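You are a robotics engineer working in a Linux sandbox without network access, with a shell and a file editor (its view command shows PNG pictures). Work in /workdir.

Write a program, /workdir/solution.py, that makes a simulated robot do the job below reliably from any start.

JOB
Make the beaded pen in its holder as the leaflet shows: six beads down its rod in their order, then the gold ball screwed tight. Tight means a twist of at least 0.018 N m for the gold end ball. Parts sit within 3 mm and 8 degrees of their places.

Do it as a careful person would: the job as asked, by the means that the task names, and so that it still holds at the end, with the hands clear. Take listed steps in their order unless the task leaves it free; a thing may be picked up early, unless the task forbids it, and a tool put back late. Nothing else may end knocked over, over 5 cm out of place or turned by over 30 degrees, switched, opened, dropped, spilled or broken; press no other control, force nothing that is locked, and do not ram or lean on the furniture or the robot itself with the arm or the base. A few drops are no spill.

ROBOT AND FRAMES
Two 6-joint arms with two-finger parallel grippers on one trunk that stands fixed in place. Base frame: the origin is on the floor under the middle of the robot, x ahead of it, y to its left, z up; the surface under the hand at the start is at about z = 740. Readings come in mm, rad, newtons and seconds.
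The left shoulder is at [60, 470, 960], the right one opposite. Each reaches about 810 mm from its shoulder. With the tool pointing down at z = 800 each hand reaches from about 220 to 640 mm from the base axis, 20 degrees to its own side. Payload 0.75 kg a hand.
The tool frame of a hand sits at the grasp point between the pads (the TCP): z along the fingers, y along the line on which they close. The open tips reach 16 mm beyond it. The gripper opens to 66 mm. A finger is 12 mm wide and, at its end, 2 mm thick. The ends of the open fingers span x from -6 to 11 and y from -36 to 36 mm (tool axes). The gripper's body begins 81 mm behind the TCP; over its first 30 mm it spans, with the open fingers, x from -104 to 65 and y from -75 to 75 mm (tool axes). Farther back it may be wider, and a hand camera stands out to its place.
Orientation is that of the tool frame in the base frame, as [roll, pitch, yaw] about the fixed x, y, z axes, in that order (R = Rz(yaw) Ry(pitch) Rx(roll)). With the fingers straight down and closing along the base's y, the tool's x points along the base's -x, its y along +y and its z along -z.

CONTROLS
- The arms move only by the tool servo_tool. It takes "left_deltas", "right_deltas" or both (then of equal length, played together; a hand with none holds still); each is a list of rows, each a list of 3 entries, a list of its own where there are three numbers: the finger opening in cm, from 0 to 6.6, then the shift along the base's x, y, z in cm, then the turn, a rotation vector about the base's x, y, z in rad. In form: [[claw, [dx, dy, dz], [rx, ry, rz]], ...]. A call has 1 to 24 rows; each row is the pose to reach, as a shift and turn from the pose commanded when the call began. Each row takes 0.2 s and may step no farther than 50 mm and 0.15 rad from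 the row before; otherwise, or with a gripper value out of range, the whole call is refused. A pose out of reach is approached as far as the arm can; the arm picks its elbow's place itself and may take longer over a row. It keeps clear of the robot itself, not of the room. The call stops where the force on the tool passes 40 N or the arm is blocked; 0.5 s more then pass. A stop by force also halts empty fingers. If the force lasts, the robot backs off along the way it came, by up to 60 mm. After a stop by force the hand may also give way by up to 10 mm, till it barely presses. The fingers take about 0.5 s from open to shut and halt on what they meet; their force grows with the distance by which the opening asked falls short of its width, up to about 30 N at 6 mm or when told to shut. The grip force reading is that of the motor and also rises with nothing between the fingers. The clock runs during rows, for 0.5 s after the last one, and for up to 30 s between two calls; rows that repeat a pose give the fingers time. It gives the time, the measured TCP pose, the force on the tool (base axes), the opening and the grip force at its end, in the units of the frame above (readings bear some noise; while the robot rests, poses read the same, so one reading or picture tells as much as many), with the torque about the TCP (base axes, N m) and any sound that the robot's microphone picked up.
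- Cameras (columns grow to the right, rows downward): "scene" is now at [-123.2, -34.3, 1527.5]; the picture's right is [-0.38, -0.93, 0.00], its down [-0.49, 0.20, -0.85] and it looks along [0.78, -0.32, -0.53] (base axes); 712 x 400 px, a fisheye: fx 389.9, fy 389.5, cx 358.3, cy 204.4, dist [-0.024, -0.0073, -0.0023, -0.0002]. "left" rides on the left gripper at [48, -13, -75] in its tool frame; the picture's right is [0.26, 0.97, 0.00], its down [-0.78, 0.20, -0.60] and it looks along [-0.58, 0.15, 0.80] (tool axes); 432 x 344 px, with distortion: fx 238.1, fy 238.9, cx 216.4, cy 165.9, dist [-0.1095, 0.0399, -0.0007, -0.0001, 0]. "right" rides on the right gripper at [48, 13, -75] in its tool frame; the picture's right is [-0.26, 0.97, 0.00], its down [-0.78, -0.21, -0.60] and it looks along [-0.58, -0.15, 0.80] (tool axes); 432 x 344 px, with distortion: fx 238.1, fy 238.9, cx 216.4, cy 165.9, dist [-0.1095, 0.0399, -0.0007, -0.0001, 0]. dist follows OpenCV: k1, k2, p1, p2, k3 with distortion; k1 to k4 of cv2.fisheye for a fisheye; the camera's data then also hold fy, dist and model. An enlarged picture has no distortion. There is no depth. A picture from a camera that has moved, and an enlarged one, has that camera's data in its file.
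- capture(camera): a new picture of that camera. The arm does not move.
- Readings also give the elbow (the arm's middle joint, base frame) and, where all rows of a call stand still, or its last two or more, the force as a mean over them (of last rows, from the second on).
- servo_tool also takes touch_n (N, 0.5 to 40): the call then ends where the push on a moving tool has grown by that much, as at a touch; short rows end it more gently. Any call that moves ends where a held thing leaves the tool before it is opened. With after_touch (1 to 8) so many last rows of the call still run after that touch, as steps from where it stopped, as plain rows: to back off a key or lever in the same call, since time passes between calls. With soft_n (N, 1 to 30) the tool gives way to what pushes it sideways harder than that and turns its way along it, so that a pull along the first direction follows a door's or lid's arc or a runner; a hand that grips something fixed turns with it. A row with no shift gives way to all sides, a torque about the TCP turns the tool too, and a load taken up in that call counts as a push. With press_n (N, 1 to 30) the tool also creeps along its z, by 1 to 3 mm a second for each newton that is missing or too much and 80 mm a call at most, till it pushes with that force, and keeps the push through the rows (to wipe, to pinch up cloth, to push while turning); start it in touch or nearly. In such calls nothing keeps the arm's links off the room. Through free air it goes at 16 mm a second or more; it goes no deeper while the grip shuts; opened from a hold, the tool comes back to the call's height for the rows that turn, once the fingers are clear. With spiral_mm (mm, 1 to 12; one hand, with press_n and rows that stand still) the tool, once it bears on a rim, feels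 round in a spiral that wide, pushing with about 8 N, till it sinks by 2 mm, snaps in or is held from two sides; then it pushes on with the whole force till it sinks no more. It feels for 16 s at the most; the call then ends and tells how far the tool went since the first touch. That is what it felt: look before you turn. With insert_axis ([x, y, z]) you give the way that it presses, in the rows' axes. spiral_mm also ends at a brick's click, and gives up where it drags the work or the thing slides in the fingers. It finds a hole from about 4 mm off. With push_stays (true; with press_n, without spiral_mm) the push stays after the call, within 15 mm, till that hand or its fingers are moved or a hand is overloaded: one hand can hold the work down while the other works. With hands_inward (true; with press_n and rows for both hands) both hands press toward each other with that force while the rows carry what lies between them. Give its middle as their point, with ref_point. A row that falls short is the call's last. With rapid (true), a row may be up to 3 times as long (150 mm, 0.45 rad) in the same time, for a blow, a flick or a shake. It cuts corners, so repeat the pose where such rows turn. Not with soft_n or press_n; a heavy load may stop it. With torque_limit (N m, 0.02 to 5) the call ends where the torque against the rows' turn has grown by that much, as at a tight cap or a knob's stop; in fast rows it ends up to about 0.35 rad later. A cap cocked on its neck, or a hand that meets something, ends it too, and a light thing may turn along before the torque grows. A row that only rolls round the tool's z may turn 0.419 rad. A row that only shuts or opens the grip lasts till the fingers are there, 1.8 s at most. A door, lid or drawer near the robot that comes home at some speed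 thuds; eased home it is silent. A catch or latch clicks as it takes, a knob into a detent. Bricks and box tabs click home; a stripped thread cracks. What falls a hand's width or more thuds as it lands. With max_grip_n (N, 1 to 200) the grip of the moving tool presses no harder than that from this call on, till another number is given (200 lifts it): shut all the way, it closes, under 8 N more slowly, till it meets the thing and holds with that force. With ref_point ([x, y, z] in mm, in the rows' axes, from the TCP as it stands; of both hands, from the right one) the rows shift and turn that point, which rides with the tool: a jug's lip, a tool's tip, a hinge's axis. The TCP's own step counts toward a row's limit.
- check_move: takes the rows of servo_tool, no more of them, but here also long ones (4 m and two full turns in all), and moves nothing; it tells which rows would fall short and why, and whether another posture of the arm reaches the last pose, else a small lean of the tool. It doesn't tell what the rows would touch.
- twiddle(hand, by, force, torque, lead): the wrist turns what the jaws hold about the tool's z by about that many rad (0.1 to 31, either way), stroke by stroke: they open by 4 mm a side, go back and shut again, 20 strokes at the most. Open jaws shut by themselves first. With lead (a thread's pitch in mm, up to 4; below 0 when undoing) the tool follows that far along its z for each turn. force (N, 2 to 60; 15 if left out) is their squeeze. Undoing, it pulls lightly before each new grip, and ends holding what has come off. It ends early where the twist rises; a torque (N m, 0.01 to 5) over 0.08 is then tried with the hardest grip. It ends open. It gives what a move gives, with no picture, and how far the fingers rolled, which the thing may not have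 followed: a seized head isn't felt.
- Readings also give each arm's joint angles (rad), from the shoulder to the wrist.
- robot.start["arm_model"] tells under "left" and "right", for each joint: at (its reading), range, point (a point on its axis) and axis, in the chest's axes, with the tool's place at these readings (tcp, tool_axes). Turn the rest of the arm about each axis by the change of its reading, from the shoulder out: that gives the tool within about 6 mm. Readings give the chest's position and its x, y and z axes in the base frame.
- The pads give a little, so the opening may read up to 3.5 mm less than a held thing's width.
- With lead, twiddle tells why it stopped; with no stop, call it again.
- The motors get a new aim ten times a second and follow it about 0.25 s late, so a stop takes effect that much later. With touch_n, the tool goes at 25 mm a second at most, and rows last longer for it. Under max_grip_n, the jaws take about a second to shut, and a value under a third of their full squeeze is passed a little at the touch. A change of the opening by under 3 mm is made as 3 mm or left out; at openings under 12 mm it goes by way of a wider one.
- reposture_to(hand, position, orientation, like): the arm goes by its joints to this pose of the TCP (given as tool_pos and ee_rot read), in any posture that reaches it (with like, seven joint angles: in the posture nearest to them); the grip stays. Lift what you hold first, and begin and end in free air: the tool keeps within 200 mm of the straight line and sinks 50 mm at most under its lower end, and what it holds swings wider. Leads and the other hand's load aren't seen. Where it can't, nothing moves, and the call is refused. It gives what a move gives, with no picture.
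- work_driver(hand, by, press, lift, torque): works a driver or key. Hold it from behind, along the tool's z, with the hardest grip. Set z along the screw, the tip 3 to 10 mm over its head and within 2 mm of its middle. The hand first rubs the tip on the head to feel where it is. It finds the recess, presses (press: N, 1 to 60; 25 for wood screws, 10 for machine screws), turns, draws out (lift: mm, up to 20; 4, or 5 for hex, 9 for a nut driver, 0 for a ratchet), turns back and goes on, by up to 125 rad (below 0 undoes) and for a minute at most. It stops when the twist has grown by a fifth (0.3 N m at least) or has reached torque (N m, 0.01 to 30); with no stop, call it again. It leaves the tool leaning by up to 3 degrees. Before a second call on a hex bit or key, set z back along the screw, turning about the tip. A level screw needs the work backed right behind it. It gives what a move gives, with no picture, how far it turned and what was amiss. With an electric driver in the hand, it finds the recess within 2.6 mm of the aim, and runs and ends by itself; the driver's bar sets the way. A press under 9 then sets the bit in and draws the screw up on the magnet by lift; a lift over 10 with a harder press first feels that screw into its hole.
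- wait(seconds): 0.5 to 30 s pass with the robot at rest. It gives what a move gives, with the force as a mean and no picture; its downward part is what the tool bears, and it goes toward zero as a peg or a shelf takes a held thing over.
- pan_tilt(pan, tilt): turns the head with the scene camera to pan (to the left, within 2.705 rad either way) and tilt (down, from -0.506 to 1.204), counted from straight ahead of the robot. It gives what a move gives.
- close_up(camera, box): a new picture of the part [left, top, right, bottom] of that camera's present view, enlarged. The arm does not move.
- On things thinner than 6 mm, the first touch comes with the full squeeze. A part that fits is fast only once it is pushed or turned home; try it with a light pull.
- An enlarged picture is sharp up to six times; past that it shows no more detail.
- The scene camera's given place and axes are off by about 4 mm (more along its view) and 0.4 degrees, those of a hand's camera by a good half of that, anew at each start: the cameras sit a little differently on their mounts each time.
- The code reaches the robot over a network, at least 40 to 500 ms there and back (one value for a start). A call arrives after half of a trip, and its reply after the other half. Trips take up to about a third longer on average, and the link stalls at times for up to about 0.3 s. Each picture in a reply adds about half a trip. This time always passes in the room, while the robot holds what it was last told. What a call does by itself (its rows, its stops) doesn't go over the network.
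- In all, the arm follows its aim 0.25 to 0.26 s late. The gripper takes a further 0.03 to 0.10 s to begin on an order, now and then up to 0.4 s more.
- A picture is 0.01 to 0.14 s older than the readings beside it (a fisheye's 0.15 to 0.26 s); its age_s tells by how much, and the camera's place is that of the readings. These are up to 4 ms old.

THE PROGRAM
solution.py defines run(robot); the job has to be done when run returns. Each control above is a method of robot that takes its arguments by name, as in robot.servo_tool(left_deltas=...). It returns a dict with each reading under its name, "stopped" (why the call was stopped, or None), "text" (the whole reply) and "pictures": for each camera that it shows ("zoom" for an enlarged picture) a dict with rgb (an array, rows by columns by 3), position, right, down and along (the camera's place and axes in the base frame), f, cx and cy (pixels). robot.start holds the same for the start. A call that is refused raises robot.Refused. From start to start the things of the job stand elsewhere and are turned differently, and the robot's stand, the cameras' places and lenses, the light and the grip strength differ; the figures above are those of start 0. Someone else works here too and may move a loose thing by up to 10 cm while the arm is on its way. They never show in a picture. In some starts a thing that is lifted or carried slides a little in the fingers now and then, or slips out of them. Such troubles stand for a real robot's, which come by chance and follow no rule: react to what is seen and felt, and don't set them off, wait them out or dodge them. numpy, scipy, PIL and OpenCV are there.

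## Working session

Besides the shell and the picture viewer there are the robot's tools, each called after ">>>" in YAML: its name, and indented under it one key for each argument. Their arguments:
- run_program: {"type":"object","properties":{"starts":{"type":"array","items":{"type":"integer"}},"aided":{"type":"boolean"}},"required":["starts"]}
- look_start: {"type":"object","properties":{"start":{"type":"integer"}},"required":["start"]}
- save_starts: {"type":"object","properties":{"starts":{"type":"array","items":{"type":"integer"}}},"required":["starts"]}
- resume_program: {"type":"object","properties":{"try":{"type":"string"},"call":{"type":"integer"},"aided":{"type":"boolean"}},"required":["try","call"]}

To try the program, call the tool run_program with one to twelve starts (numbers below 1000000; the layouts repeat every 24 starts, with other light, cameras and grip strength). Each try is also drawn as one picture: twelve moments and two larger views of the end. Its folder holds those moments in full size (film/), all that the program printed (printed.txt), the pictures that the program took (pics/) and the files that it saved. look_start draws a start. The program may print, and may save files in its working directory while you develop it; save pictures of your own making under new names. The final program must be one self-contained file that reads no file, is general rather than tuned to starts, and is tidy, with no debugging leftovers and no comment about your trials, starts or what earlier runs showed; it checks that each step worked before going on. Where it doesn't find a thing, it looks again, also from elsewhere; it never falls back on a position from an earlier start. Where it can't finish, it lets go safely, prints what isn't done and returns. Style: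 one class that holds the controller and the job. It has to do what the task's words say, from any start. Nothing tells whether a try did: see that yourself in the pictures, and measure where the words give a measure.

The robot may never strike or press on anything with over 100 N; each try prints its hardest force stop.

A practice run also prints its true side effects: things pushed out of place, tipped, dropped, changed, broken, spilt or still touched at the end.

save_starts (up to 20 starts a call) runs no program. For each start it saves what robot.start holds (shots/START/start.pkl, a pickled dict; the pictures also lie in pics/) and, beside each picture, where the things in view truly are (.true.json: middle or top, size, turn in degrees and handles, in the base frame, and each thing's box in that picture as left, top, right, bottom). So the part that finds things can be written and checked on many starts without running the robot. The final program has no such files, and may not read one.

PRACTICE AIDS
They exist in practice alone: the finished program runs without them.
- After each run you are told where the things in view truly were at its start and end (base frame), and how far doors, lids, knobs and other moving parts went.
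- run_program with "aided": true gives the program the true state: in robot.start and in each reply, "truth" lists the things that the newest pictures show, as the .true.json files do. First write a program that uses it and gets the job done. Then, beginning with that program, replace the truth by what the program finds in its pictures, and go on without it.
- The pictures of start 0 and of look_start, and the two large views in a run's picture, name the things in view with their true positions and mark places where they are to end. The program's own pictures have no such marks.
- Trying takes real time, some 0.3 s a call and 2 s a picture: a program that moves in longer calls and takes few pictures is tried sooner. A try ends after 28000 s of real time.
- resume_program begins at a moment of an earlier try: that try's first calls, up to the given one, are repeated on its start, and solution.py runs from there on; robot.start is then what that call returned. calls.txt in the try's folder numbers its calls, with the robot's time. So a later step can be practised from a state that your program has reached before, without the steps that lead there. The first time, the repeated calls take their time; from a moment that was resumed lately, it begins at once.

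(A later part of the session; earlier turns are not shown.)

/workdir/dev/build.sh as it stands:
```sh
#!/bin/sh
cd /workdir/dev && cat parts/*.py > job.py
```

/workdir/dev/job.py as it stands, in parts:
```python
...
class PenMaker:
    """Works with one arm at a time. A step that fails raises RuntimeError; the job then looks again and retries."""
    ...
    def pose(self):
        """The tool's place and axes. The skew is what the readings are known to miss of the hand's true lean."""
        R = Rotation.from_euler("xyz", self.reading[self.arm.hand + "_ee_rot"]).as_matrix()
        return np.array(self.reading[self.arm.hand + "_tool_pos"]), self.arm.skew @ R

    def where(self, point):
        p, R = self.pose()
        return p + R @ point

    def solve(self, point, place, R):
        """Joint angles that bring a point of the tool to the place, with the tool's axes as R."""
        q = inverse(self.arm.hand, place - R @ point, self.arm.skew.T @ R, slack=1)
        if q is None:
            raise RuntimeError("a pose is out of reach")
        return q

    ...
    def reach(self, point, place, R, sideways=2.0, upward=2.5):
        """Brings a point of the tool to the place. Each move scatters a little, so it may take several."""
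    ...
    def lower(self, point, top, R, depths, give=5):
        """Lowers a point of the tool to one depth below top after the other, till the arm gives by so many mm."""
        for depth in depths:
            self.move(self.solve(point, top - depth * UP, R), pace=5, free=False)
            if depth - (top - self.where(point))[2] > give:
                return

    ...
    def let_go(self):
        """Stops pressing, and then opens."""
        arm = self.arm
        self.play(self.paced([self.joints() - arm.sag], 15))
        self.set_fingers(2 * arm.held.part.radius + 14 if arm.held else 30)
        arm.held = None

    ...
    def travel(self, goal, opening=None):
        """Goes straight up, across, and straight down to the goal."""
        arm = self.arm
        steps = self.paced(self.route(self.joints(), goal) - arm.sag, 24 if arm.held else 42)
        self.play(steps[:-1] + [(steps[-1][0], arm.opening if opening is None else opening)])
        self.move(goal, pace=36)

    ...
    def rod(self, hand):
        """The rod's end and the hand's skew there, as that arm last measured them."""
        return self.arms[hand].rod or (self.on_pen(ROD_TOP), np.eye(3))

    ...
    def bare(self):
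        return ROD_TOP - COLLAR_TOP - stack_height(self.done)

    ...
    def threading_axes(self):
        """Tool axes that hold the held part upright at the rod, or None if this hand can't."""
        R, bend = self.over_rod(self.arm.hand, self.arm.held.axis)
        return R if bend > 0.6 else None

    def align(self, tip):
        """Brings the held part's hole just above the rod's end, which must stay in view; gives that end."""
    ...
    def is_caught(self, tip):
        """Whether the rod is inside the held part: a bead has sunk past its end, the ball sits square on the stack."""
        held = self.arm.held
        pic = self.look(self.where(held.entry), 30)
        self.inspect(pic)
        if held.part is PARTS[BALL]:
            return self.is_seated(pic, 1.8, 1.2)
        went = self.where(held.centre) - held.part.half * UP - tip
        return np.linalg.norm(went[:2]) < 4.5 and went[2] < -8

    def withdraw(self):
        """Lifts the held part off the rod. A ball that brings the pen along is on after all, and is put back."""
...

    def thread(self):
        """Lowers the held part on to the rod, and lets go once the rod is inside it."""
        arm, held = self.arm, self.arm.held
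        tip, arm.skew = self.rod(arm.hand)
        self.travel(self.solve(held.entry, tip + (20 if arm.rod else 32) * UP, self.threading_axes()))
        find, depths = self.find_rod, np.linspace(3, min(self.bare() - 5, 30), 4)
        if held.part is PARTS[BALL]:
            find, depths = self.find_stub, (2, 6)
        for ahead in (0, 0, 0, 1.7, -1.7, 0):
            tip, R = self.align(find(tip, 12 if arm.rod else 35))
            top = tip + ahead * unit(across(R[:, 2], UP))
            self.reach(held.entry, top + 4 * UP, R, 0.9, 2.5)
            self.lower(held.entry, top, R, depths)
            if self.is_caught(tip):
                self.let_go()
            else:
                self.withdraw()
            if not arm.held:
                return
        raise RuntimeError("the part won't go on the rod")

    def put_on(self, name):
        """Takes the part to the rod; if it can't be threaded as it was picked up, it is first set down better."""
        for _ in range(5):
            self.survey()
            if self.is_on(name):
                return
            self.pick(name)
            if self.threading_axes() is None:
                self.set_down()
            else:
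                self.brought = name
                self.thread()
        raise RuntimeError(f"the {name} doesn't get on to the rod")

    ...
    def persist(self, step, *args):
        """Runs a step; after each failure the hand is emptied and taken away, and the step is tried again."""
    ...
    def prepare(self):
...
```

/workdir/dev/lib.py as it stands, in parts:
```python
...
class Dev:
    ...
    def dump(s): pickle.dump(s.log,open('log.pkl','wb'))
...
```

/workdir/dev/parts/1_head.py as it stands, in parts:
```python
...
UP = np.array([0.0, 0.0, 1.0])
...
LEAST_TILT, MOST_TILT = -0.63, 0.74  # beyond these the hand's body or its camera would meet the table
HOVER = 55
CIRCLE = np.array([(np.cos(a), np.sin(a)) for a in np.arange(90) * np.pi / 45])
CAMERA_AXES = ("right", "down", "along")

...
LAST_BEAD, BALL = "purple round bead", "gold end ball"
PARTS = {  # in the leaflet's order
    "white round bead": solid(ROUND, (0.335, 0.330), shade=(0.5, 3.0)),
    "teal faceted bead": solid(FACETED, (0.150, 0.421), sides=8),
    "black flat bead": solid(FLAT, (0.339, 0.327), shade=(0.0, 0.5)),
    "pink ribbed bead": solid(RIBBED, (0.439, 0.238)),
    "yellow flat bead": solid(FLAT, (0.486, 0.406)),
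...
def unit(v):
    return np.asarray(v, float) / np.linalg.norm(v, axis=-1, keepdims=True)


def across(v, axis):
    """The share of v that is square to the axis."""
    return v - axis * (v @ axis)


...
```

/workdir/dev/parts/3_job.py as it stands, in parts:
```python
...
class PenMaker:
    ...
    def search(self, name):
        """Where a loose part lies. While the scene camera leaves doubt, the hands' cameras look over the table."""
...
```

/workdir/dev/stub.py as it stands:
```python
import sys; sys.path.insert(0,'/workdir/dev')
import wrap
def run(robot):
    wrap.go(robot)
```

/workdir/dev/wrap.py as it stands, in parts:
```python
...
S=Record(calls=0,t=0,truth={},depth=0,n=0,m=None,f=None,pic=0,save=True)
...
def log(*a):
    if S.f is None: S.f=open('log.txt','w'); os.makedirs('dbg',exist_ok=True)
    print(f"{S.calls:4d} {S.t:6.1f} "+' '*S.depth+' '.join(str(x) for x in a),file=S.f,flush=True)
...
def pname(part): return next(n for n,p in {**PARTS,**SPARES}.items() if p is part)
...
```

View /tmp/m3.png

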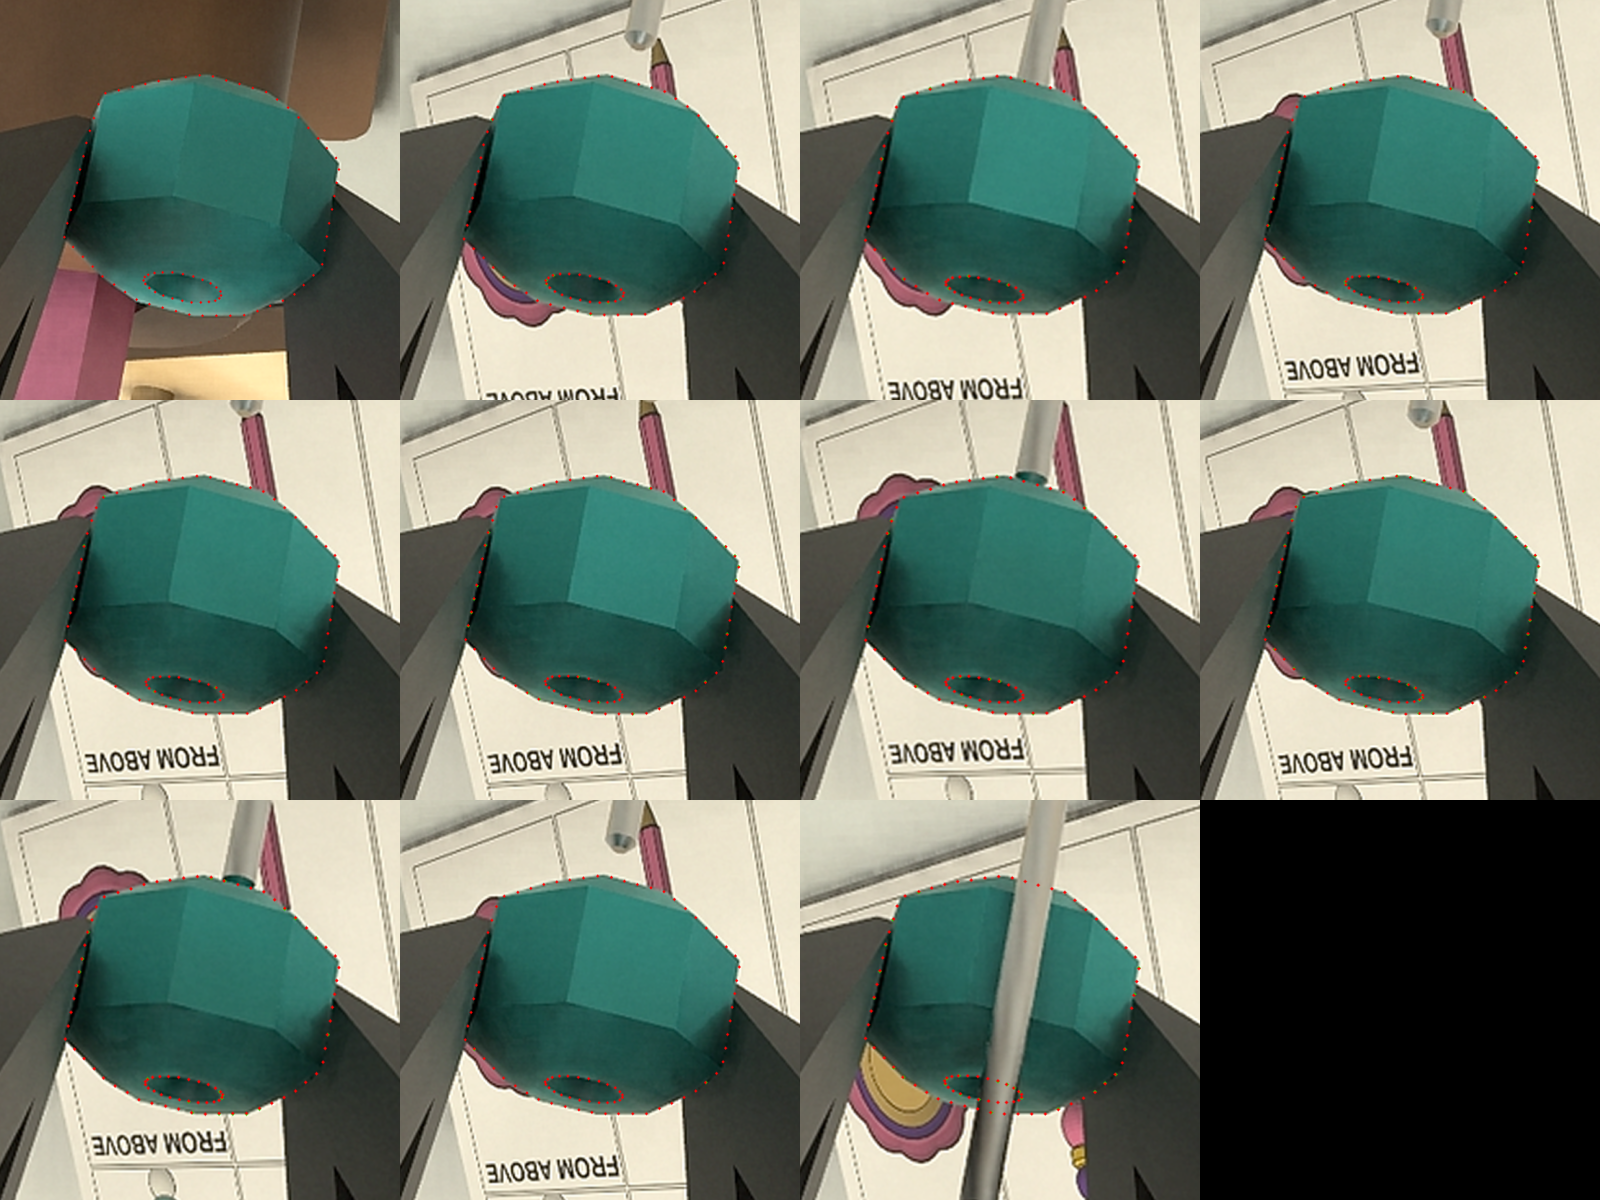

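```bash
cd /workdir; cat > /tmp/b.py <<'E'
import re,glob,numpy as np
np.set_printoptions(precision=1,suppress=True,linewidth=200)
rows=[]
for f in sorted(glob.glob('/workdir/runs/0[3-5]*/log.txt')):
    L=open(f).read().split('\n'); name=None; n=0; moves=[]
    for i,l in enumerate(L):
        if m:=re.search(r'> put_on . (\w+)',l): name=m[1]
        if '> thread' in l: n=0
        if '= align' in l: moves=[]; el=re.search(r'elbow=([\d.]+)',l)[1]
        if m:=re.search(r'= move err=\[(.*?)\]',l): moves.append(np.array(m[1].split(),float))
        if m:=re.search(r'lean=([-\d.]+)',l): lean=float(m[1])
        if m:=re.search(r'= is_caught (\w+) went=\[(.*?)\]',l):
            rows.append((f.split('/')[3],i+1,name,n,m[1]=='True',np.array(m[2].split(),float),lean,el,moves)); n+=1
print(len(rows))
for nm in 'white teal black pink yellow purple gold'.split():
    r=[x for x in rows if x[2]==nm]; ok=[x for x in r if x[4]]
    w=np.array([np.hypot(*x[5][:2]) for x in ok])
    print(nm,len(r),'missed',len(r)-len(ok),'went xy pct',np.percentile(w,[50,90,99,100]),'z',np.percentile([x[5][2] for x in ok],[0,50,100]))
for x in rows:
    if not x[4]: print(x[0],x[1],x[2],x[3],x[5],x[6],x[7],*x[8][-3:])
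E
python3 /tmp/b.py; cat dev/parts/3_job.py | grep -n "def lower" -A8
```

```text
387
white 54 missed 5 went xy pct [0.9 1.7 2.2 2.4] z [-34.3 -29.8 -15.5]
teal 46 missed 1 went xy pct [1.  1.7 2.  2.1] z [-31.9 -29.8 -27.4]
black 56 missed 6 went xy pct [0.9 1.7 2.4 2.5] z [-32.2 -29.8 -26.1]
pink 83 missed 24 went xy pct [0.9 1.7 1.9 1.9] z [-34.2 -29.8 -26.7]
yellow 56 missed 7 went xy pct [0.9 1.5 2.2 2.5] z [-32.  -27.6 -25.5]
purple 45 missed 2 went xy pct [0.8 1.7 2.  2.1] z [-21.7 -17.8 -13.4]
gold 47 missed 3 went xy pct [1.9 3.  3.2 3.2] z [-3.  -1.9 -1.2]
030_start26 213 pink 0 [ 3.  -2.6  1.4] 39.8 1.147 [ 2.  -2.6 13.4] [-1.6 -0.4 -0.6] [-0.9  0.6  1.2]
030_start26 233 pink 1 [ 5.6 -2.6  1.5] 39.7 1.157 [ 5.2 -2.  13.3] [0.6 1.8 1.3] [0.9 0.3 0.5]
030_start30 219 pink 0 [ 2.4  1.4 -0.1] 33.5 1.075 [  0.1  -0.6 -10.8] [ 0.5 -0.3  3. ] [-0.9  1.6 -0.7]
030_start31 375 purple 0 [ 4.   3.8 -0.4] 40.7 1.854 [1.4 0.2 3.2] [-0.1  2.   2.4] [-0.3  0.6  0.4]
030_start32 121 teal 0 [ 1.2 -0.7  1.1] 39.7 1.197 [-0.7  1.4 -2.5] [0.9 0.1 2.8] [0.8 0.3 0.6]
030_start33 281 pink 0 [ 3.  -2.4  0.6] 36.1 1.061 [-1.1 -0.3 -9.7] [-0.7 -0.6 -1. ] [ 0.8 -0.3  0.3]
031_start40 465 purple 0 [ 4.3 -1.8  0. ] 30.5 1.676 [ 0.1 -0.3  0.9] [ 4.7  2.7 -0.5] [-0.1 -1.4 -0.6]
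031_start41 182 black 0 [ 0.5  4.  -0.1] 42.8 1.093 [ 0.1  3.5 12.2] [-1.9  2.   0.3] [ 0.9 -1.1  0.5]
031_start41 634 gold 0 [ 1.9 -2.  -0.3] 21.6 1.159 [3.9 2.3 1.2] [ 0.4  2.1 -2.6] [-0.3 -0.2  1.3]
032_start11 223 pink 0 [ 4.2 -3.  -0.5] 24.9 1.068 [ 0.8  0.3 -0.1] [0.2 1.6 0.3] [ 0.2  0.8 -0.4]
032_start11 249 pink 1 [ 2.9 -1.7 -6.6] 22.6 0.981 [-0.1 -0.1 -1.5] [ 0.9 -0.5  6.5] [ 0.3  0.6 -1.6]
032_start11 279 pink 2 [ 1.3 -3.4 -5.9] 32.1 1.014 [-0.9 -0.8 -1.4] [ 0.4 -0.5  1.8] [-1.2 -0.7 -0.7]
032_start11 303 pink 3 [ 5.5 -3.6  0.7] 31.8 1.108 [-1.2 -1.5 -1.5] [1.1 0.7 2.8] [ 0.6 -0.8  0.7]
032_start26 505 gold 0 [ 1.4 -1.1 -2.1] 43.5 1.274 [-0.4  1.1 -2.1] [-5.2  2.  -3.5] [-1.7 -1.5  3.6]
032_start60 75 white 0 [ 1.7  1.3 -3.3] 41.3 1.286 [-0.8 -0.8 -2.3] [-0.4 -0.6 -1.1] [ 1.3 -0.8  1.7]
032_start60 112 white 1 [ 3.7  1.7 -7.2] 48.4 1.614 [ 3.7  0.9 13.4] [-0.3  0.1  1.3] [-0.8  0.4 -0. ]
032_start60 134 white 2 [ 0.7  0.9 -3.1] 65.6 1.632 [-0.1  0.5  0.8] [ 1.3 -1.5 -1. ] [ 0.9 -0.2  0.1]
032_start61 303 pink 0 [3.1 4.2 0.4] 25.9 1.244 [ 1.6  3.2 12.6] [-0.1 -0.6  0.7] [-0.6 -0.5 -0.2]
032_start61 325 pink 1 [2.7 4.1 0.1] 25.9 1.162 [-0.1  0.1  2. ] [0.1 2.  0.6] [0.7 0.7 0.1]
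032_start61 352 pink 2 [ 0.8  3.9 -2.6] 29.2 1.152 [-2.1  1.3 -0.3] [-1.3  0.4 -0.2] [-0.8  0.  -0.4]
032_start61 382 pink 3 [3.7 2.6 0.6] 15.9 1.169 [ 1.1 -0.8  0.7] [-1.5  1.9 -0.5] [0.3 0.3 0.1]
032_start61 405 pink 4 [ 1.5  2.9 -0.5] 15.3 0.895 [ 2.5  2.8 12. ] [-0.2 -0.4  0.5] [ 0.3 -1.   0.5]
032_start61 432 pink 5 [ 4.2  2.5 -0.1] 19.0 0.81 [-2.   0.7 -2.3] [-1.5 -1.4 -2.2] [-0.7 -0.5 -1.9]
032_start65 389 gold 0 [ 1.1 -1.6  0.1] 19.1 1.15 [ 1.  -2.   5.8] [-1.1 -0.   0.1] [-0.   0.3  1.7]
033_start50 234 pink 0 [ 2.3 -0.9  0.6] 41.3 1.066 [-0.1 -1.1  2.5] [ 0.3 -0.2 -0.1] [-0.7 -0.7  0.3]
033_start87 315 yellow 0 [ 2.8  3.1 -1.2] 46.4 1.059 [ 2.8  2.3 10. ] [-0.2  0.5  0. ] [-0.   0.3  0.9]
033_start90 267 yellow 0 [ 2.4  5.6 -0.5] 31.1 1.045 [-0.5  0.2  1.2] [-1.1  0.6  1.5] [-0.2 -0.3 -1.7]
033_start90 289 yellow 1 [ 3.6  3.3 -0.3] 34.5 1.016 [ 3.8  3.1 11.5] [ 0.1 -1.1  0.9] [-0.   0.5  0.8]
033_start90 312 yellow 2 [2.9 3.6 0. ] 34.8 1.117 [ 0.5 -0.5  2.2] [-1.1  2.   3.1] [ 0.1 -0.  -0.2]
033_start90 334 yellow 3 [ 4.5  4.5 -0.8] 39.9 1.126 [-1.2  1.7 -0.1] [1.7 1.1 3.6] [0.9 0.2 1.4]
040_start20 116 black 0 [ 4.2 -3.3  1.1] 42.7 1.159 [ 0.7  0.  -3.8] [2.  1.  5.2] [ 0.2  1.1 -0.1]
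040_start20 143 black 1 [ 4.1 -2.7  0.9] 45.4 1.23 [ 3.7 -2.2 13.4] [-0.2  0.2 -1.3] [ 0.2  1.  -0. ]
040_start20 170 black 2 [ 3.1 -3.5  0.6] 46.7 1.271 [-0.5 -0.2 -1.4] [ 0.3 -0.   3.6] [-0.2  1.2 -0.8]
040_start20 197 black 3 [ 4.9 -5.3  0.6] 47.4 1.33 [ 0.9 -1.1  2.1] [ 0.3 -2.   2. ] [-0.9 -1.1 -0.7]
040_start21 72 black 0 [2.5 5.1 0.3] 43.0 1.152 [ 2.5  3.7 12.4] [-1.1  0.1 -0.6] [ 0.8 -0.1  1.6]
040_start21 140 yellow 0 [ 2.3  2.2 -0.7] 43.0 1.107 [ 1.9  2.2 11.5] [1.4 1.3 3.2] [-0.8 -0.5  0.3]
042_start204 131 yellow 0 [ 4.5  3.6 -1. ] 31.5 1.318 [ 3.9  3.1 11.9] [-0.4  0.3 -1.5] [-0.1 -0.1 -0.5]
042_start214 155 pink 0 [3.1 4.1 0.2] 21.0 1.023 [ 0.1 -0.2  3. ] [ 0.  -0.3 -2.6] [-0.9 -1.2 -1.4]
042_start70 125 pink 0 [ 0.4 -1.6 -5.7] 52.6 0.827 [-0.  -0.2  2.2] [ 0.6 -0.1  1.1] [-0.7 -0.6 -0.1]
042_start70 160 pink 1 [ 2.3 -4.6  1.3] 52.5 1.323 [ 2.  -4.2 13.5] [ 0.1  1.2 -0.4] [ 0.1 -0.5 -0. ]
042_start70 184 pink 2 [ 2.  -1.5 -2.1] 52.8 1.347 [ 0.6 -1.6  1.7] [ 0.4 -0.   1.6] [0.8 0.1 0.3]
042_start70 209 pink 3 [ 2.3 -3.6 -2.3] 53.2 1.34 [-0.4  1.1 -2.2] [-1.1  1.1 -2.8] [-0.3 -0.2  0.4]
053_start230 63 white 0 [ 3.7 -2.2  0.3] 36.9 1.403 [ 3.7 -2.5 12.3] [-1.8  0.3 -3.1] [0.  0.1 0.6]
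053_start230 272 pink 0 [ 4.9 -4.1  1.4] 35.9 1.421 [ 4.6 -3.6 12.5] [-0.   2.  -2.5] [0.8 0.3 0.8]
053_start230 295 pink 1 [ 3.9 -3.4  1.2] 40.3 1.44 [-0.3 -0.5  0.2] [1.1 0.4 1.3] [0.5 0.6 0.1]
053_start230 325 pink 2 [ 4.6 -2.5  1.6] 40.6 1.525 [ 0.3 -0.1 -1.5] [-0.7 -1.3  0.2] [-0.1 -0.6  0.2]
053_start230 356 pink 3 [ 4.8 -4.2  1.3] 40.4 1.543 [ 0.6 -0.3  0.2] [-0.6 -1.2  0.9] [-0.6  0.9 -1.6]
053_start243 120 white 0 [-0.3  0.6 -1.7] 64.6 1.192 [0.  0.8 0.6] [ 0.9 -0.6 -1.5] [ 0.9 -0.7 -0. ]
95:    def lower(self, point, top, R, depths, give=5):
96-        """Lowers a point of the tool to one depth below top after the other, till the arm gives by so many mm."""
97-        for depth in depths:
98-            self.move(self.solve(point, top - depth * UP, R), pace=5, free=False)
99-            if depth - (top - self.where(point))[2] > give:
100-                return
101-
102-    def rolling(self, to, opening, start=None):
103-        """Steps that turn nothing but the wrist roll."""
```

```bash
cd /workdir; cp dev/stub.py solution.py; cat > solution.py <<'E'
import sys; sys.path.insert(0,'/workdir/dev')
import wrap, job
def run(robot):
    def go(m):
        m.prepare()
        for name in list(job.PARTS)[:2]:
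            m.put_on(name); m.done.append(name)
    wrap.go(robot,go)
E
cp solution.py dev/stub2.py
```

```text
(no output)
```

>>> run_program:
  starts: [254]
  aided: true

```text
start 254: the program ran to its end; ended at 133 s after 104 calls; force stops 0; side effects: none; picture: runs/055_start254/film.png
truly, at the start (base frame, mm): white round bead middle [410.0, 124.0, 748.0], turned 125.0 degrees; teal faceted bead middle [538.0, 146.0, 752.0], turned -180.0 degrees; black flat bead middle [569.0, -78.0, 763.0], turned -57.0 degrees; pink ribbed bead middle [405.0, 175.0, 751.0], turned 64.0 degrees; yellow flat bead middle [507.0, -86.0, 763.0], turned -57.0 degrees; purple round bead middle [451.0, 49.0, 748.0], turned -35.0 degrees; gold end ball middle [573.0, 146.0, 748.0], turned -121.0 degrees; bead board middle [560.0, -116.0, 752.0], turned -57.0 degrees; red round bead middle [566.0, -177.0, 766.0], turned -57.0 degrees; pink pen blank middle [525.0, 110.0, 829.0], turned -90.0 degrees; green ribbed bead middle [598.0, -124.0, 769.0], turned -57.0 degrees
truly, at the end (base frame, mm): white round bead middle [525.0, 110.0, 825.0], turned 15.0 degrees; teal faceted bead middle [525.0, 110.0, 841.0], turned -109.0 degrees; pink ribbed bead middle [405.0, 175.0, 751.0], turned 64.0 degrees; purple round bead middle [451.0, 49.0, 748.0], turned -35.0 degrees; gold end ball middle [573.0, 146.0, 748.0], turned -121.0 degrees; blue faceted bead middle [553.0, 322.0, 765.0], turned -90.0 degrees; brown supply box middle [610.0, -390.0, 767.0], turned -94.0 degrees; bead board middle [525.0, 295.0, 752.0], turned -90.0 degrees; white supply box middle [600.0, 610.0, 767.0], turned -87.0 degrees
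calls 104 t 128 cpu 25
```

```bash
cd /workdir; cat > /tmp/b.py <<'E'
import re,glob,numpy as np
np.set_printoptions(precision=1,suppress=True,linewidth=200)
SH={'l':np.array([60,470.]),'r':np.array([60,-470.])}
rows=[]
def vec(s): return np.array(s.split(),float)
for f in sorted(glob.glob('/workdir/runs/0[3-5]*/log.txt')):
    L=open(f).read().split('\n'); name=None; n=0; moves=[]
    for i,l in enumerate(L):
        if m:=re.search(r'> put_on . (\w+)',l): name=m[1]
        if m:=re.search(r'> thread (.)',l): n=0; hand=m[1]
        if m:=re.search(r'= align tip=\[(.*?)\]',l): moves=[]; el=float(re.search(r'elbow=([\d.]+)',l)[1]); tip=vec(m[1]); u=tip[:2]-SH[hand]; u/=np.linalg.norm(u); B=np.array([[u[0],-u[1],0],[u[1],u[0],0],[0,0,1]]); lean0=lean; done=False
        if (m:=re.search(r'= move err=\[(.*?)\]',l)) and 'done' in dir() and not done: moves.append(vec(m[1])@B)
        if '= lower' in l and 'done' in dir(): done=True
        if m:=re.search(r'lean=([-\d.]+)',l): lean=float(m[1])
        if m:=re.search(r'= is_caught (\w+) went=\[(.*?)\]',l):
            rows.append((f.split('/')[3],i+1,name,n,m[1]=='True',vec(m[2])@B,lean0,el,moves,hand))
            n+=1
import pickle; pickle.dump(rows,open('/tmp/rows.pkl','wb'))
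for nm in 'white teal black pink yellow purple gold'.split():
    ok=[x for x in rows if x[2]==nm and x[4] and x[3]==0]
    w=np.array([x[5] for x in ok]); print(nm,len(ok),'went mean',w.mean(0),'sd',w.std(0))
ok=[x for x in rows if x[4] and x[2]!='gold' and x[3]<3 and len(x[8])>=5]
M=np.array([x[8][-5:] for x in ok])
print('errs of last reach, 4 lowers (radial, side, up)\n',M.mean(0),'\n',M.std(0))
for a,b in ((0,25),(25,32),(32,38),(38,44),(44,90)):
    r=[x for x in rows if a<=x[6]<b and x[2]!='gold' and x[3]==0]; k=[x for x in r if x[4]]
    print('lean',a,b,len(r),'missed',len(r)-len(k),'lower1',np.mean([x[8][-4] for x in k],0),'went',np.mean([x[5] for x in k],0))
for i,x in enumerate(rows):
    if x[2]!='gold' and (not x[4] or x[3]>0): print(x[0],x[2],x[3],x[4],x[5],x[6],x[7],'|',*(x[8][-5:] if x[4] else x[8][-3:]))
E
python3 /tmp/b.py
```

```text
white 49 went mean [  0.2  -0.2 -29.5] sd [0.7 0.8 2.4]
teal 45 went mean [  0.3  -0.  -29.8] sd [0.7 0.8 1.1]
black 47 went mean [  0.5  -0.1 -29.7] sd [0.7 0.6 1.3]
pink 51 went mean [  0.1  -0.1 -30. ] sd [0.7 0.8 1.4]
yellow 45 went mean [  0.3   0.  -27.7] sd [0.6 0.7 1.1]
purple 41 went mean [ -0.    0.  -18.1] sd [0.8 0.7 1.6]
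gold 41 went mean [ 1.6  0.4 -1.9] sd [0.9 0.7 0.4]
errs of last reach, 4 lowers (radial, side, up)
 [[-0.1  0.  -0.2]
 [-0.1  0.  -0.1]
 [ 0.1 -0.   0.1]
 [ 0.1 -0.   0.2]
 [ 0.1  0.   0.3]] 
 [[0.5 0.6 1.1]
 [0.7 0.9 1.5]
 [0.7 0.8 1.3]
 [0.7 0.8 1.4]
 [0.7 0.8 1.4]]
lean 0 25 46 missed 3 lower1 [-0.1  0.1 -0.7] went [  0.2  -0.1 -27. ]
lean 25 32 85 missed 9 lower1 [-0.1 -0.1  0. ] went [  0.3  -0.  -28. ]
lean 32 38 99 missed 3 lower1 [-0.1  0.1  0.1] went [  0.3  -0.  -27.3]
lean 38 44 59 missed 7 lower1 [-0.1 -0.1 -0.1] went [  0.2  -0.2 -28.1]
lean 44 90 11 missed 0 lower1 [-0.6 -0.1 -1.1] went [ -0.2   0.2 -30.3]
030_start26 pink 0 False [4.  0.2 1.4] 39.7 1.147 | [-0.1  0.1  1.9] [1.1 0.9 4. ] [ 3.2 -0.5 13.4]
030_start26 pink 1 False [5.8 2.1 1.5] 39.5 1.157 | [ 0.5 -0.8 -0.7] [ 3. -0.  5.] [ 5.1  2.2 13.3]
030_start26 pink 2 True [  0.4   0.1 -30.5] 39.6 1.173 | [ 0.4 -1.   0.4] [ 0.2  0.2 -0.3] [-0.3  0.1 -0.6] [ 0.6  1.3 -0.4] [ 0.3 -0.4  0.1]
030_start30 pink 0 False [ 2.7 -0.8 -0.1] 24.1 1.075 | [-0.3 -0.8  0.9] [ 0.2 -0.8  3.1] [ 4.  -0.4 10.7]
030_start30 pink 1 True [ -0.6   0.3 -29.4] 33.1 1.304 | [-0.5  0.1 -0.8] [-1.1  0.2 -1.9] [-1.   0.3  1.6] [-0.6  0.2  0.6] [-0.8  0.1  1. ]
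030_start31 purple 0 False [ 5.5  0.5 -0.4] 40.4 1.854 | [-0.4  0.1 -0.1] [3.4 1.  3. ] [4.5 0.4 7. ]
030_start31 purple 1 True [  0.7   0.3 -17.7] 40.3 1.843 | [0.1 0.1 0. ] [1.3 1.  0.6] [ 0.2 -0.7 -0.4] [0. 1. 0.] [0.7 0.6 0.1]
030_start32 teal 0 False [1.3 0.3 1.1] 22.4 1.197 | [ 1.8 -0.9  0.6] [2.3 0.5 5.6] [ 4.3  0.  11.2]
030_start32 teal 1 True [  0.9   0.2 -29.2] 39.6 1.566 | [ 0.6 -1.3  0.2] [0.8 0.2 0.3] [0.9 0.6 0.6] [1.1 0.6 0. ] [1.4 0.7 1.7]
030_start33 pink 0 False [3.8 0.2 0.6] 29.6 1.061 | [-0.3  1.2 -0.3] [1.  2.  4.2] [ 4.9  0.5 11.8]
030_start33 pink 1 True [ -0.2   1.  -30.5] 36.1 1.215 | [-0.   0.5  1. ] [0.2 0.3 1.2] [-0.5  0.5 -0.2] [-0.2 -1.   1.2] [-0.6  1.1 -0.2]
031_start40 purple 0 False [4.5 1.1 0. ] 30.3 1.676 | [-0.4 -0.1  0.3] [ 0.7 -2.   3.5] [4.2 0.9 8.9]
031_start40 purple 1 True [  0.5  -0.4 -18.4] 30.3 1.691 | [0.8 0.3 1.1] [ 1.  -1.4 -0.2] [-0.2 -0.  -0.9] [-0.   2.2 -1.2] [ 0.8 -0.2 -0.1]
031_start41 black 0 False [ 3.5  2.1 -0.1] 43.0 1.093 | [-0.1 -0.7 -0.4] [0.5 2.8 2. ] [ 2.8  2.1 12.2]
031_start41 black 1 True [  0.8   0.3 -28.5] 43.0 1.087 | [ 0.6 -0.   0.7] [0.6 1.4 0.2] [0.4 0.3 1.6] [1.1 0.2 1.2] [0.5 0.3 1.2]
032_start11 pink 0 False [ 5.   1.1 -0.5] 27.9 1.068 | [-0.6 -0.8 -2.1] [1.5 0.  4.1] [ 4.3  1.3 11.3]
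032_start11 pink 1 False [ 3.2  1.  -6.6] 24.1 0.981 | [-0.6 -0.3 -0.6] [-0.2  1.5  4.5] [2.2 0.5 4.8]
032_start11 pink 2 False [ 3.4 -1.3 -5.9] 25.5 1.014 | [0.1 0.1 2.3] [ 1.  -0.9  3.5] [ 3.8 -0.9  6.1]
032_start11 pink 3 False [6.4 1.7 0.7] 29.3 1.108 | [-0.6 -0.2  0. ] [1.  0.8 3.8] [ 4.5  1.5 12.5]
032_start11 pink 4 True [ -1.7  -0.9 -30.4] 35.9 1.237 | [-0.2 -0.6 -1.2] [-1.  -0.4 -1.9] [-0.5  0.3 -0.5] [-0.5 -1.   0.1] [0.3 0.  0.1]
032_start60 white 0 False [ 2.1 -0.3 -3.3] 31.1 1.286 | [1.6 0.6 0.5] [2.3 0.6 2.8] [3.6 0.3 6.9]
032_start60 white 1 False [ 3.8 -1.5 -7.2] 48.4 1.614 | [1.  0.4 3. ] [ 2.5 -1.1  4.2] [ 3.2 -2.  13.4]
032_start60 white 2 False [ 1.1  0.1 -3.1] 48.8 1.632 | [-0.4 -0.1 -1.5] [1.5 0.6 2.1] [ 2.6 -0.2  7.9]
032_start61 pink 0 False [5.2 0.6 0.4] 29.0 1.244 | [ 0.1 -0.3 -0.4] [1.1 0.1 4.6] [ 3.4  1.  12.6]
032_start61 pink 1 False [4.8 0.9 0.1] 25.8 1.162 | [0.5 0.5 1.3] [1.9 0.9 2.7] [ 4.9  0.8 11.6]
032_start61 pink 2 False [ 3.4  2.1 -2.6] 25.5 1.152 | [ 0.3 -0.5 -0.2] [2.3 2.1 3.6] [3.2 2.3 8.3]
032_start61 pink 3 False [ 4.4 -0.9  0.6] 26.0 1.169 | [-0.7 -1.  -0.1] [0.8 0.1 4.2] [ 2.8 -0.1  9.5]
032_start61 pink 4 False [ 3.1  0.9 -0.5] 16.0 0.895 | [-0.4  0.1 -1.5] [-0.1  0.1  3.1] [ 3.8  0.1 12. ]
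032_start61 pink 5 False [ 4.7 -1.3 -0.1] 13.4 0.81 | [-0.2 -0.4  1.3] [ 0.6 -1.8  3. ] [ 4.3 -1.9 10.2]
033_start50 pink 0 False [2.3 1.  0.6] 34.2 1.066 | [-0.4 -0.4  1.6] [1.5 1.1 4.8] [ 3.1  1.1 11.1]
033_start50 pink 1 True [  0.1   0.3 -30.2] 46.3 1.342 | [-0.8  0.9 -1.8] [ 0.2  0.9 -0.5] [ 0.3  0.1 -1.9] [ 0.2 -0.1 -1.1] [ 0.   0.1 -0.3]
033_start87 yellow 0 False [ 4.2 -0.2 -1.2] 43.1 1.059 | [-0.3 -1.9 -1.2] [ 1.5 -0.7  2.4] [ 3.5 -0.7 10. ]
033_start87 yellow 1 True [ -0.3  -0.4 -28.8] 46.6 1.133 | [0.9 0.1 1.2] [-0.9  1.  -1.8] [-0.1 -1.8 -0.6] [-0.5  0.3 -0.8] [-0.2 -0.5 -0.7]
033_start90 yellow 0 False [ 5.8  1.9 -0.5] 31.0 1.045 | [-0.3 -0.6 -1.2] [1.9 0.2 4.4] [ 5.1  1.5 10.5]
033_start90 yellow 1 False [ 4.9 -0.6 -0.3] 31.1 1.016 | [ 0.3 -0.2 -1.2] [ 1.8 -0.2  3.9] [ 4.8 -0.8 11.5]
033_start90 yellow 2 False [4.6 0.2 0. ] 34.8 1.117 | [-0.2 -0.6 -2.1] [ 1.5 -0.3  3.3] [ 4.1 -0.3 12.1]
033_start90 yellow 3 False [ 6.3 -0.5 -0.8] 34.7 1.126 | [-0.3 -0.7  0. ] [ 2.1 -0.9  2.7] [ 4.6 -0.3  9.9]
033_start90 yellow 4 True [ -2.5   0.4 -27.4] 39.0 1.26 | [-0.3 -0.7  1.1] [-1.  -0.7 -1.3] [-0.1  0.1  0.4] [0.7 0.2 0.1] [-0.4  0.   0. ]
040_start20 black 0 False [5.2 1.2 1.1] 39.5 1.159 | [-0.5  0.8 -1.1] [2.  1.8 5.4] [ 4.6  1.8 13.2]
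040_start20 black 1 False [4.7 1.5 0.9] 42.7 1.23 | [ 1.4 -0.7  3.6] [1.7 1.  4.1] [ 4.   1.5 13.4]
040_start20 black 2 False [4.7 0.2 0.6] 45.5 1.271 | [0.5 0.5 1. ] [2.  0.7 4. ] [ 3.7  0.1 12.5]
040_start20 black 3 False [7.2 0.4 0.6] 47.4 1.33 | [-0.5 -0.1 -1.8] [ 2.3 -0.5  3.3] [ 4.8 -0.3 12.1]
040_start20 black 4 True [ -1.7  -1.9 -30.3] 48.3 1.323 | [0.4 0.  0.3] [ 0.   0.4 -0.1] [-0.4  0.1 -1.8] [-0.4  2.7 -1.3] [-0.1 -1.5 -0.3]
040_start21 black 0 False [5.6 1.1 0.3] 43.0 1.152 | [ 0.  -0.7 -0.3] [ 1.8 -0.2  2.7] [ 4.5  0.3 12.4]
040_start21 black 1 True [ -0.5   0.5 -28.1] 43.0 1.122 | [-0.6  0.1 -1.1] [-0.5  0.3 -1.1] [0.5 0.4 3.3] [-0.   0.5  2.3] [0.  0.6 2.4]
040_start21 yellow 0 False [ 3.1 -0.5 -0.7] 43.1 1.107 | [-0.7 -0.2 -1.2] [ 0.8 -0.2  2.7] [ 2.9 -0.2 11.5]
040_start21 yellow 1 True [  0.8  -0.4 -30. ] 44.0 1.171 | [-0.1 -0.6 -1.1] [-0.3  0.7 -0.4] [ 0.7 -0.3  0.7] [ 0.5 -0.2  0. ] [ 0.7 -0.5 -0.4]
042_start204 yellow 0 False [ 5.7 -0.7 -1. ] 31.5 1.318 | [-0.1 -0.7 -0.5] [ 1.7 -1.7  2.5] [ 4.9 -0.6 11.9]
042_start204 yellow 1 True [  1.8  -0.7 -32. ] 31.6 1.29 | [-0.4  0.6 -0.1] [0.8 1.3 0.6] [-0.1  0.8  0.1] [-0.3 -0.1 -1.1] [-0.9 -0.6 -1.2]
042_start214 pink 0 False [5.1 0.6 0.2] 21.0 1.023 | [ 0.4 -0.4  0.2] [0.2 1.1 3.2] [ 4.2  0.4 12.7]
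042_start214 pink 1 True [ -0.1  -0.1 -32.6] 21.7 1.073 | [ 0.1  1.2 -0.2] [-1.2 -1.4 -3.2] [ 0.4 -0.4 -0.8] [ 0.5  1.  -1.5] [-0.8  0.1 -3.6]
042_start70 pink 0 False [ 1.5 -0.7 -5.7] 31.8 0.827 | [1.5 0.2 3.5] [ 3.1 -0.6  4.1] [ 5.6 -0.6 13.6]
042_start70 pink 1 False [ 5.  -1.1  1.3] 51.7 1.323 | [-0.1 -1.3  0.7] [ 2.7 -1.1  4.5] [ 4.5 -1.  13.5]
042_start70 pink 2 False [ 2.4  0.6 -2.1] 53.1 1.347 | [ 0.7  0.4 -0.7] [0.3 0.7 0.5] [2.  0.7 9.9]
042_start70 pink 3 False [ 4.3 -0.4 -2.3] 53.0 1.34 | [ 0.4 -0.7 -0.6] [-0.2 -0.3  0.6] [ 1.8 -0.6  9. ]
042_start70 pink 4 True [ -1.2  -0.3 -27.8] 53.3 1.349 | [0.8 0.  0.4] [-0.3  1.  -0.6] [-0.6 -0.4 -1.6] [-0.1  0.3 -0.9] [ 0.  -0.9  1.9]
053_start230 white 0 False [4.3 0.5 0.3] 32.7 1.403 | [ 0.3 -0.3  1.9] [1.2 1.2 3.3] [ 4.5  0.3 12.3]
053_start230 white 1 True [  0.4   1.4 -29.2] 38.6 1.475 | [ 0.1 -0.7 -0.6] [-0.6  1.4 -1.1] [0.2 2.2 1.2] [-0.   2.4  2.1] [0.3 1.  0.8]
053_start230 pink 0 False [ 6.4 -0.3  1.4] 33.7 1.421 | [-0.3  0.5 -0.9] [ 3.1 -1.   4.9] [ 5.8 -0.1 12.5]
053_start230 pink 1 False [ 5.2 -0.3  1.2] 35.9 1.44 | [ 0.7 -0.3  2.4] [ 2.2 -0.9  4.4] [ 5.2 -0.3 12.8]
053_start230 pink 2 False [5.2 0.8 1.6] 40.4 1.525 | [-0.4  0.3 -0.1] [ 2.4 -0.5  5.3] [ 4.8  0.9 13.8]
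053_start230 pink 3 False [ 6.4 -0.4  1.3] 40.6 1.543 | [-0.2  0.8 -2.1] [ 1.3 -0.1  4. ] [ 3.9 -0.4 13. ]
053_start230 pink 4 True [ -0.5   0.9 -29.5] 40.6 1.529 | [-0.7 -0.1 -1.2] [ 1.6 -0.9  2.2] [1.9 0.  1.9] [2.  1.4 1.4] [0.9 0.5 0.7]
053_start243 white 0 False [-0.6  0.2 -1.7] 31.2 1.192 | [-0.6  0.2 -2. ] [2.1 0.3 3.7] [3.4 1.6 7.5]
```

```bash
cd /workdir; sed -n '/> thread/,$p' runs/055_start254/log.txt | tail -28 | cut -c1-210
```

```text
  82  103.5   = inspect c=[4.9 0.1 12.3] lean=38.6 side=-1.5 op=19.2 teal@82:[534.0, 147.0, 788.0] t2 y-179
  82  103.5  > thread l
  84  109.3   = move err=[1.2 -0.5 3.4] dq=[-3 -2 -5 14 1 -16] ++++-- sag=[-1 28 6 -3 6] drag=[6 16 9]
  84  109.3   > find_rod l [525.7 112.7 912.7] 12
  86  110.5    rod #17 merit=2.99 d=[0.6 1.1 0.7]
  88  112.6    rod #18 merit=3.19 d=[-0.6 0.6 0.7]
  88  112.6    locate [526.8 113.1 912.3] d=[1.1 0.4 -0.4] axis=[-0.0 -0.0] misfit=0.7
  89  114.3   = find_rod [526.7 113.1 912.3] skew=[1.3 -0.8 -0.0]
  89  114.3   > align l [526.7 113.1 912.3]
  90  115.5    = move err=[-1.0 -0.2 1.4] dq=[1 -4 1 -1 4 0] -+++-- sag=[0 26 6 -3 9] drag=[6 16 9]
  91  115.5    track #19 teal d=[0.3 -0.3 0.0] tool=[4.5 0.1 12.6] axis=[2.9 -0.3]+ sc=0.78 hole=0.79 0.1s
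  91  115.5    = inspect c=[4.5 0.1 12.6] lean=41.1 side=-0.1 op=18.9 teal@91:[526.0, 109.0, 928.0] t3 y-108
  91  115.5    rod #20 merit=2.48 d=[-0.3 0.5 0.6]
  91  115.5   = align tip=[527.0 113.2 912.4] off=[-1.3 -0.4 8.8] elbow=1.518 pink@91:[525.0, 110.0, 829.0] t0 y-90 teal@91:[526.0, 109.0, 928.0] t3 y-108
  92  117.1   = move err=[0.5 -0.3 0.6] dq=[-1 1 -4 3 4 -1] -+++-- sag=[-1 26 4 -1 11] drag=[6 16 9]
  92  117.1   > lower l [9.5 0.1 18.2] [527.0 113.2 912.4] R [3.0 12.0 21.0 30.0]
  93  118.3    = move err=[-0.4 0.2 -0.4] dq=[-1 -1 4 6 -3 -8] -+++-- sag=[-1 26 4 -1 11] drag=[6 16 9]
  94  119.6    = move err=[0.7 1.9 -1.0] dq=[-3 -1 8 -2 -10 -4] -+++-+ sag=[-1 26 4 -1 11] drag=[6 16 9]
  95  121.1    = move err=[-1.3 -0.5 -0.4] dq=[4 -2 6 -13 -7 8] ++++-- sag=[-1 26 4 -1 11] drag=[6 16 9]
  96  122.5    = move err=[-1.0 0.8 0.2] dq=[-1 -5 10 8 -9 -6] -+++-- sag=[-1 26 4 -1 11] drag=[6 16 9]
  96  122.5   = lower went=[-1.4 0.4 -30.1] F=[-0.1 0.0 1.7] tip=[524.6 114.3 884.6]
  97  122.5   track #21 teal d=[0.1 -0.1 -0.1] tool=[4.5 0.1 12.7] axis=[3.1 -0.1]+ sc=0.76 hole=0.58 0.1s
  97  122.5   = inspect c=[4.5 0.1 12.7] lean=41.3 side=0.1 op=18.9 teal@97:[525.0, 109.0, 889.0] t3 y-108
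  97  122.5   = is_caught True went=[-1.3 0.3 -30.1]
  99  124.7   = set_fingers 35.0 -> 34.9 F=[2.3 -0.2 -2.6] M=-0.022
 101  128.4  = move err=[-1.2 0.6 0.5] dq=[0 -6 6 -2 -3 -2] ++--++ sag=[-1 23 6 -2 10] drag=[6 16 11]
 103  128.4  = survey pen=[524.0 116.0] boards=[([528.0, 302.0], 0), ([560.0, -112.0], 32)] purp[452 55 748]0.84 gree[599 -119 768]0.78 red [567 -172 766]0.78 blac[571 -73 763]0.74 blue[555 330 766]0.73 pink[40
 104  128.4  = is_on teal True teal@104:[525.0, 110.0, 841.0] t0 y-109
```

```bash
cd /workdir; python3 - <<'E'
p='dev/parts/3_job.py'; s=open(p).read()
old=s[s.index('    def thread(self):'):s.index('    def put_on(self')]
new='''    def thread(self):
        """Lowers the held part on to the rod, and lets go once the rod is inside it."""
        arm, held = self.arm, self.arm.held
        tip, arm.skew = self.rod(arm.hand)
        self.travel(self.solve(held.entry, tip + (20 if arm.rod else 32) * UP, self.threading_axes()))
        find, depths = self.find_rod, [depth for depth in (3, 7, 12, 18, 28) if depth < self.bare() - 4]
        if held.part is PARTS[BALL]:
            find, depths = self.find_stub, (2, 6)
        for short in SHORT_AIMS:
            tip, R = self.align(find(tip, 12 if arm.rod else 35))
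            top = tip - short * unit(across(R[:, 2], UP))
            self.reach(held.entry, top + 4 * UP, R, 0.9, 2.5)
            self.lower(held.entry, top, R, depths)
            if self.is_caught(tip):
                self.let_go()
            else:
                self.withdraw()
            if not arm.held:
                return
        raise RuntimeError("the part won't go on the rod")

'''
s=s.replace(old,new).replace("np.linalg.norm(went[:2]) < 4.5 and","np.linalg.norm(went[:2]) < 3.3 and")
open(p,'w').write(s)
p='dev/parts/1_head.py'; s=open(p).read()
s=s.replace("HOVER = 55\n","HOVER = 55\nSHORT_AIMS = (1.2, 2.2, 1.2, 0, 2.2, 1.2)  # a hand that bears on the rod's end slides outward, so it aims short of it\n")
open(p,'w').write(s)
E
sh dev/build.sh; diff dev/job.py dev/job_054.py
cat > dev/stub_aim.py <<'E'
import sys; sys.path.insert(0,'/workdir/dev')
import wrap, job, numpy as np
from job import *
def run(robot):
    rng=np.random.default_rng(int(abs(robot.start['left_tool_pos'][0])*10))
    st=Record(k=0,aims=[],seen=set())
    caught,thread=job.PenMaker.is_caught,job.PenMaker.thread
    def th(self):
        name=wrap.pname(self.arm.held.part)
        st.k=0; st.aims=[] if name in st.seen else list(rng.permutation([3.4,2.3,1.2,1.2,0,-1.1]))+[rng.choice([-2.5,-4,4.5])]
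        st.seen.add(name); job.SHORT_AIMS=(*st.aims,1.2,2.2,1.2,0,2.2,1.2)
        return thread(self)
    def ic(self,tip):
        r=caught(self,tip); h=self.arm.held; u=unit(across(self.pose()[1][:,2],UP)); B=np.c_[u,np.cross(UP,u),UP]
        went=(self.where(h.centre)-h.part.half*UP-tip)@B; T=wrap.S.truth; name=wrap.pname(h.part)
        true=(np.array(T[name]['centre'])-T['pink pen blank']['centre'])@B
        wrap.log('AIM',name.split()[0],job.SHORT_AIMS[st.k],r,went,true,T['pink pen blank']['tilt'],wrap.S.n)
        st.k+=1
        return r and st.k>len(st.aims)
    job.PenMaker.thread,job.PenMaker.is_caught=th,ic
    def go(m):
        m.prepare()
        for name in list(PARTS)[:4]:
            m.persist(m.fit,name); m.done.append(name)
    wrap.go(robot,go)
E
cp dev/stub_aim.py solution.py
```

```text
31d30
< SHORT_AIMS = (1.2, 2.2, 1.2, 0, 2.2, 1.2)  # a hand that bears on the rod's end slides outward, so it aims short of it
1242c1241
<         return np.linalg.norm(went[:2]) < 3.3 and went[2] < -8
---
>         return np.linalg.norm(went[:2]) < 4.5 and went[2] < -8
1258c1257
<         find, depths = self.find_rod, [depth for depth in (3, 7, 12, 18, 28) if depth < self.bare() - 4]
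---
>         find, depths = self.find_rod, np.linspace(3, min(self.bare() - 5, 30), 4)
1261c1260
<         for short in SHORT_AIMS:
---
>         for ahead in (0, 0, 0, 1.7, -1.7, 0):
1263c1262
<             top = tip - short * unit(across(R[:, 2], UP))
---
>             top = tip + ahead * unit(across(R[:, 2], UP))
```

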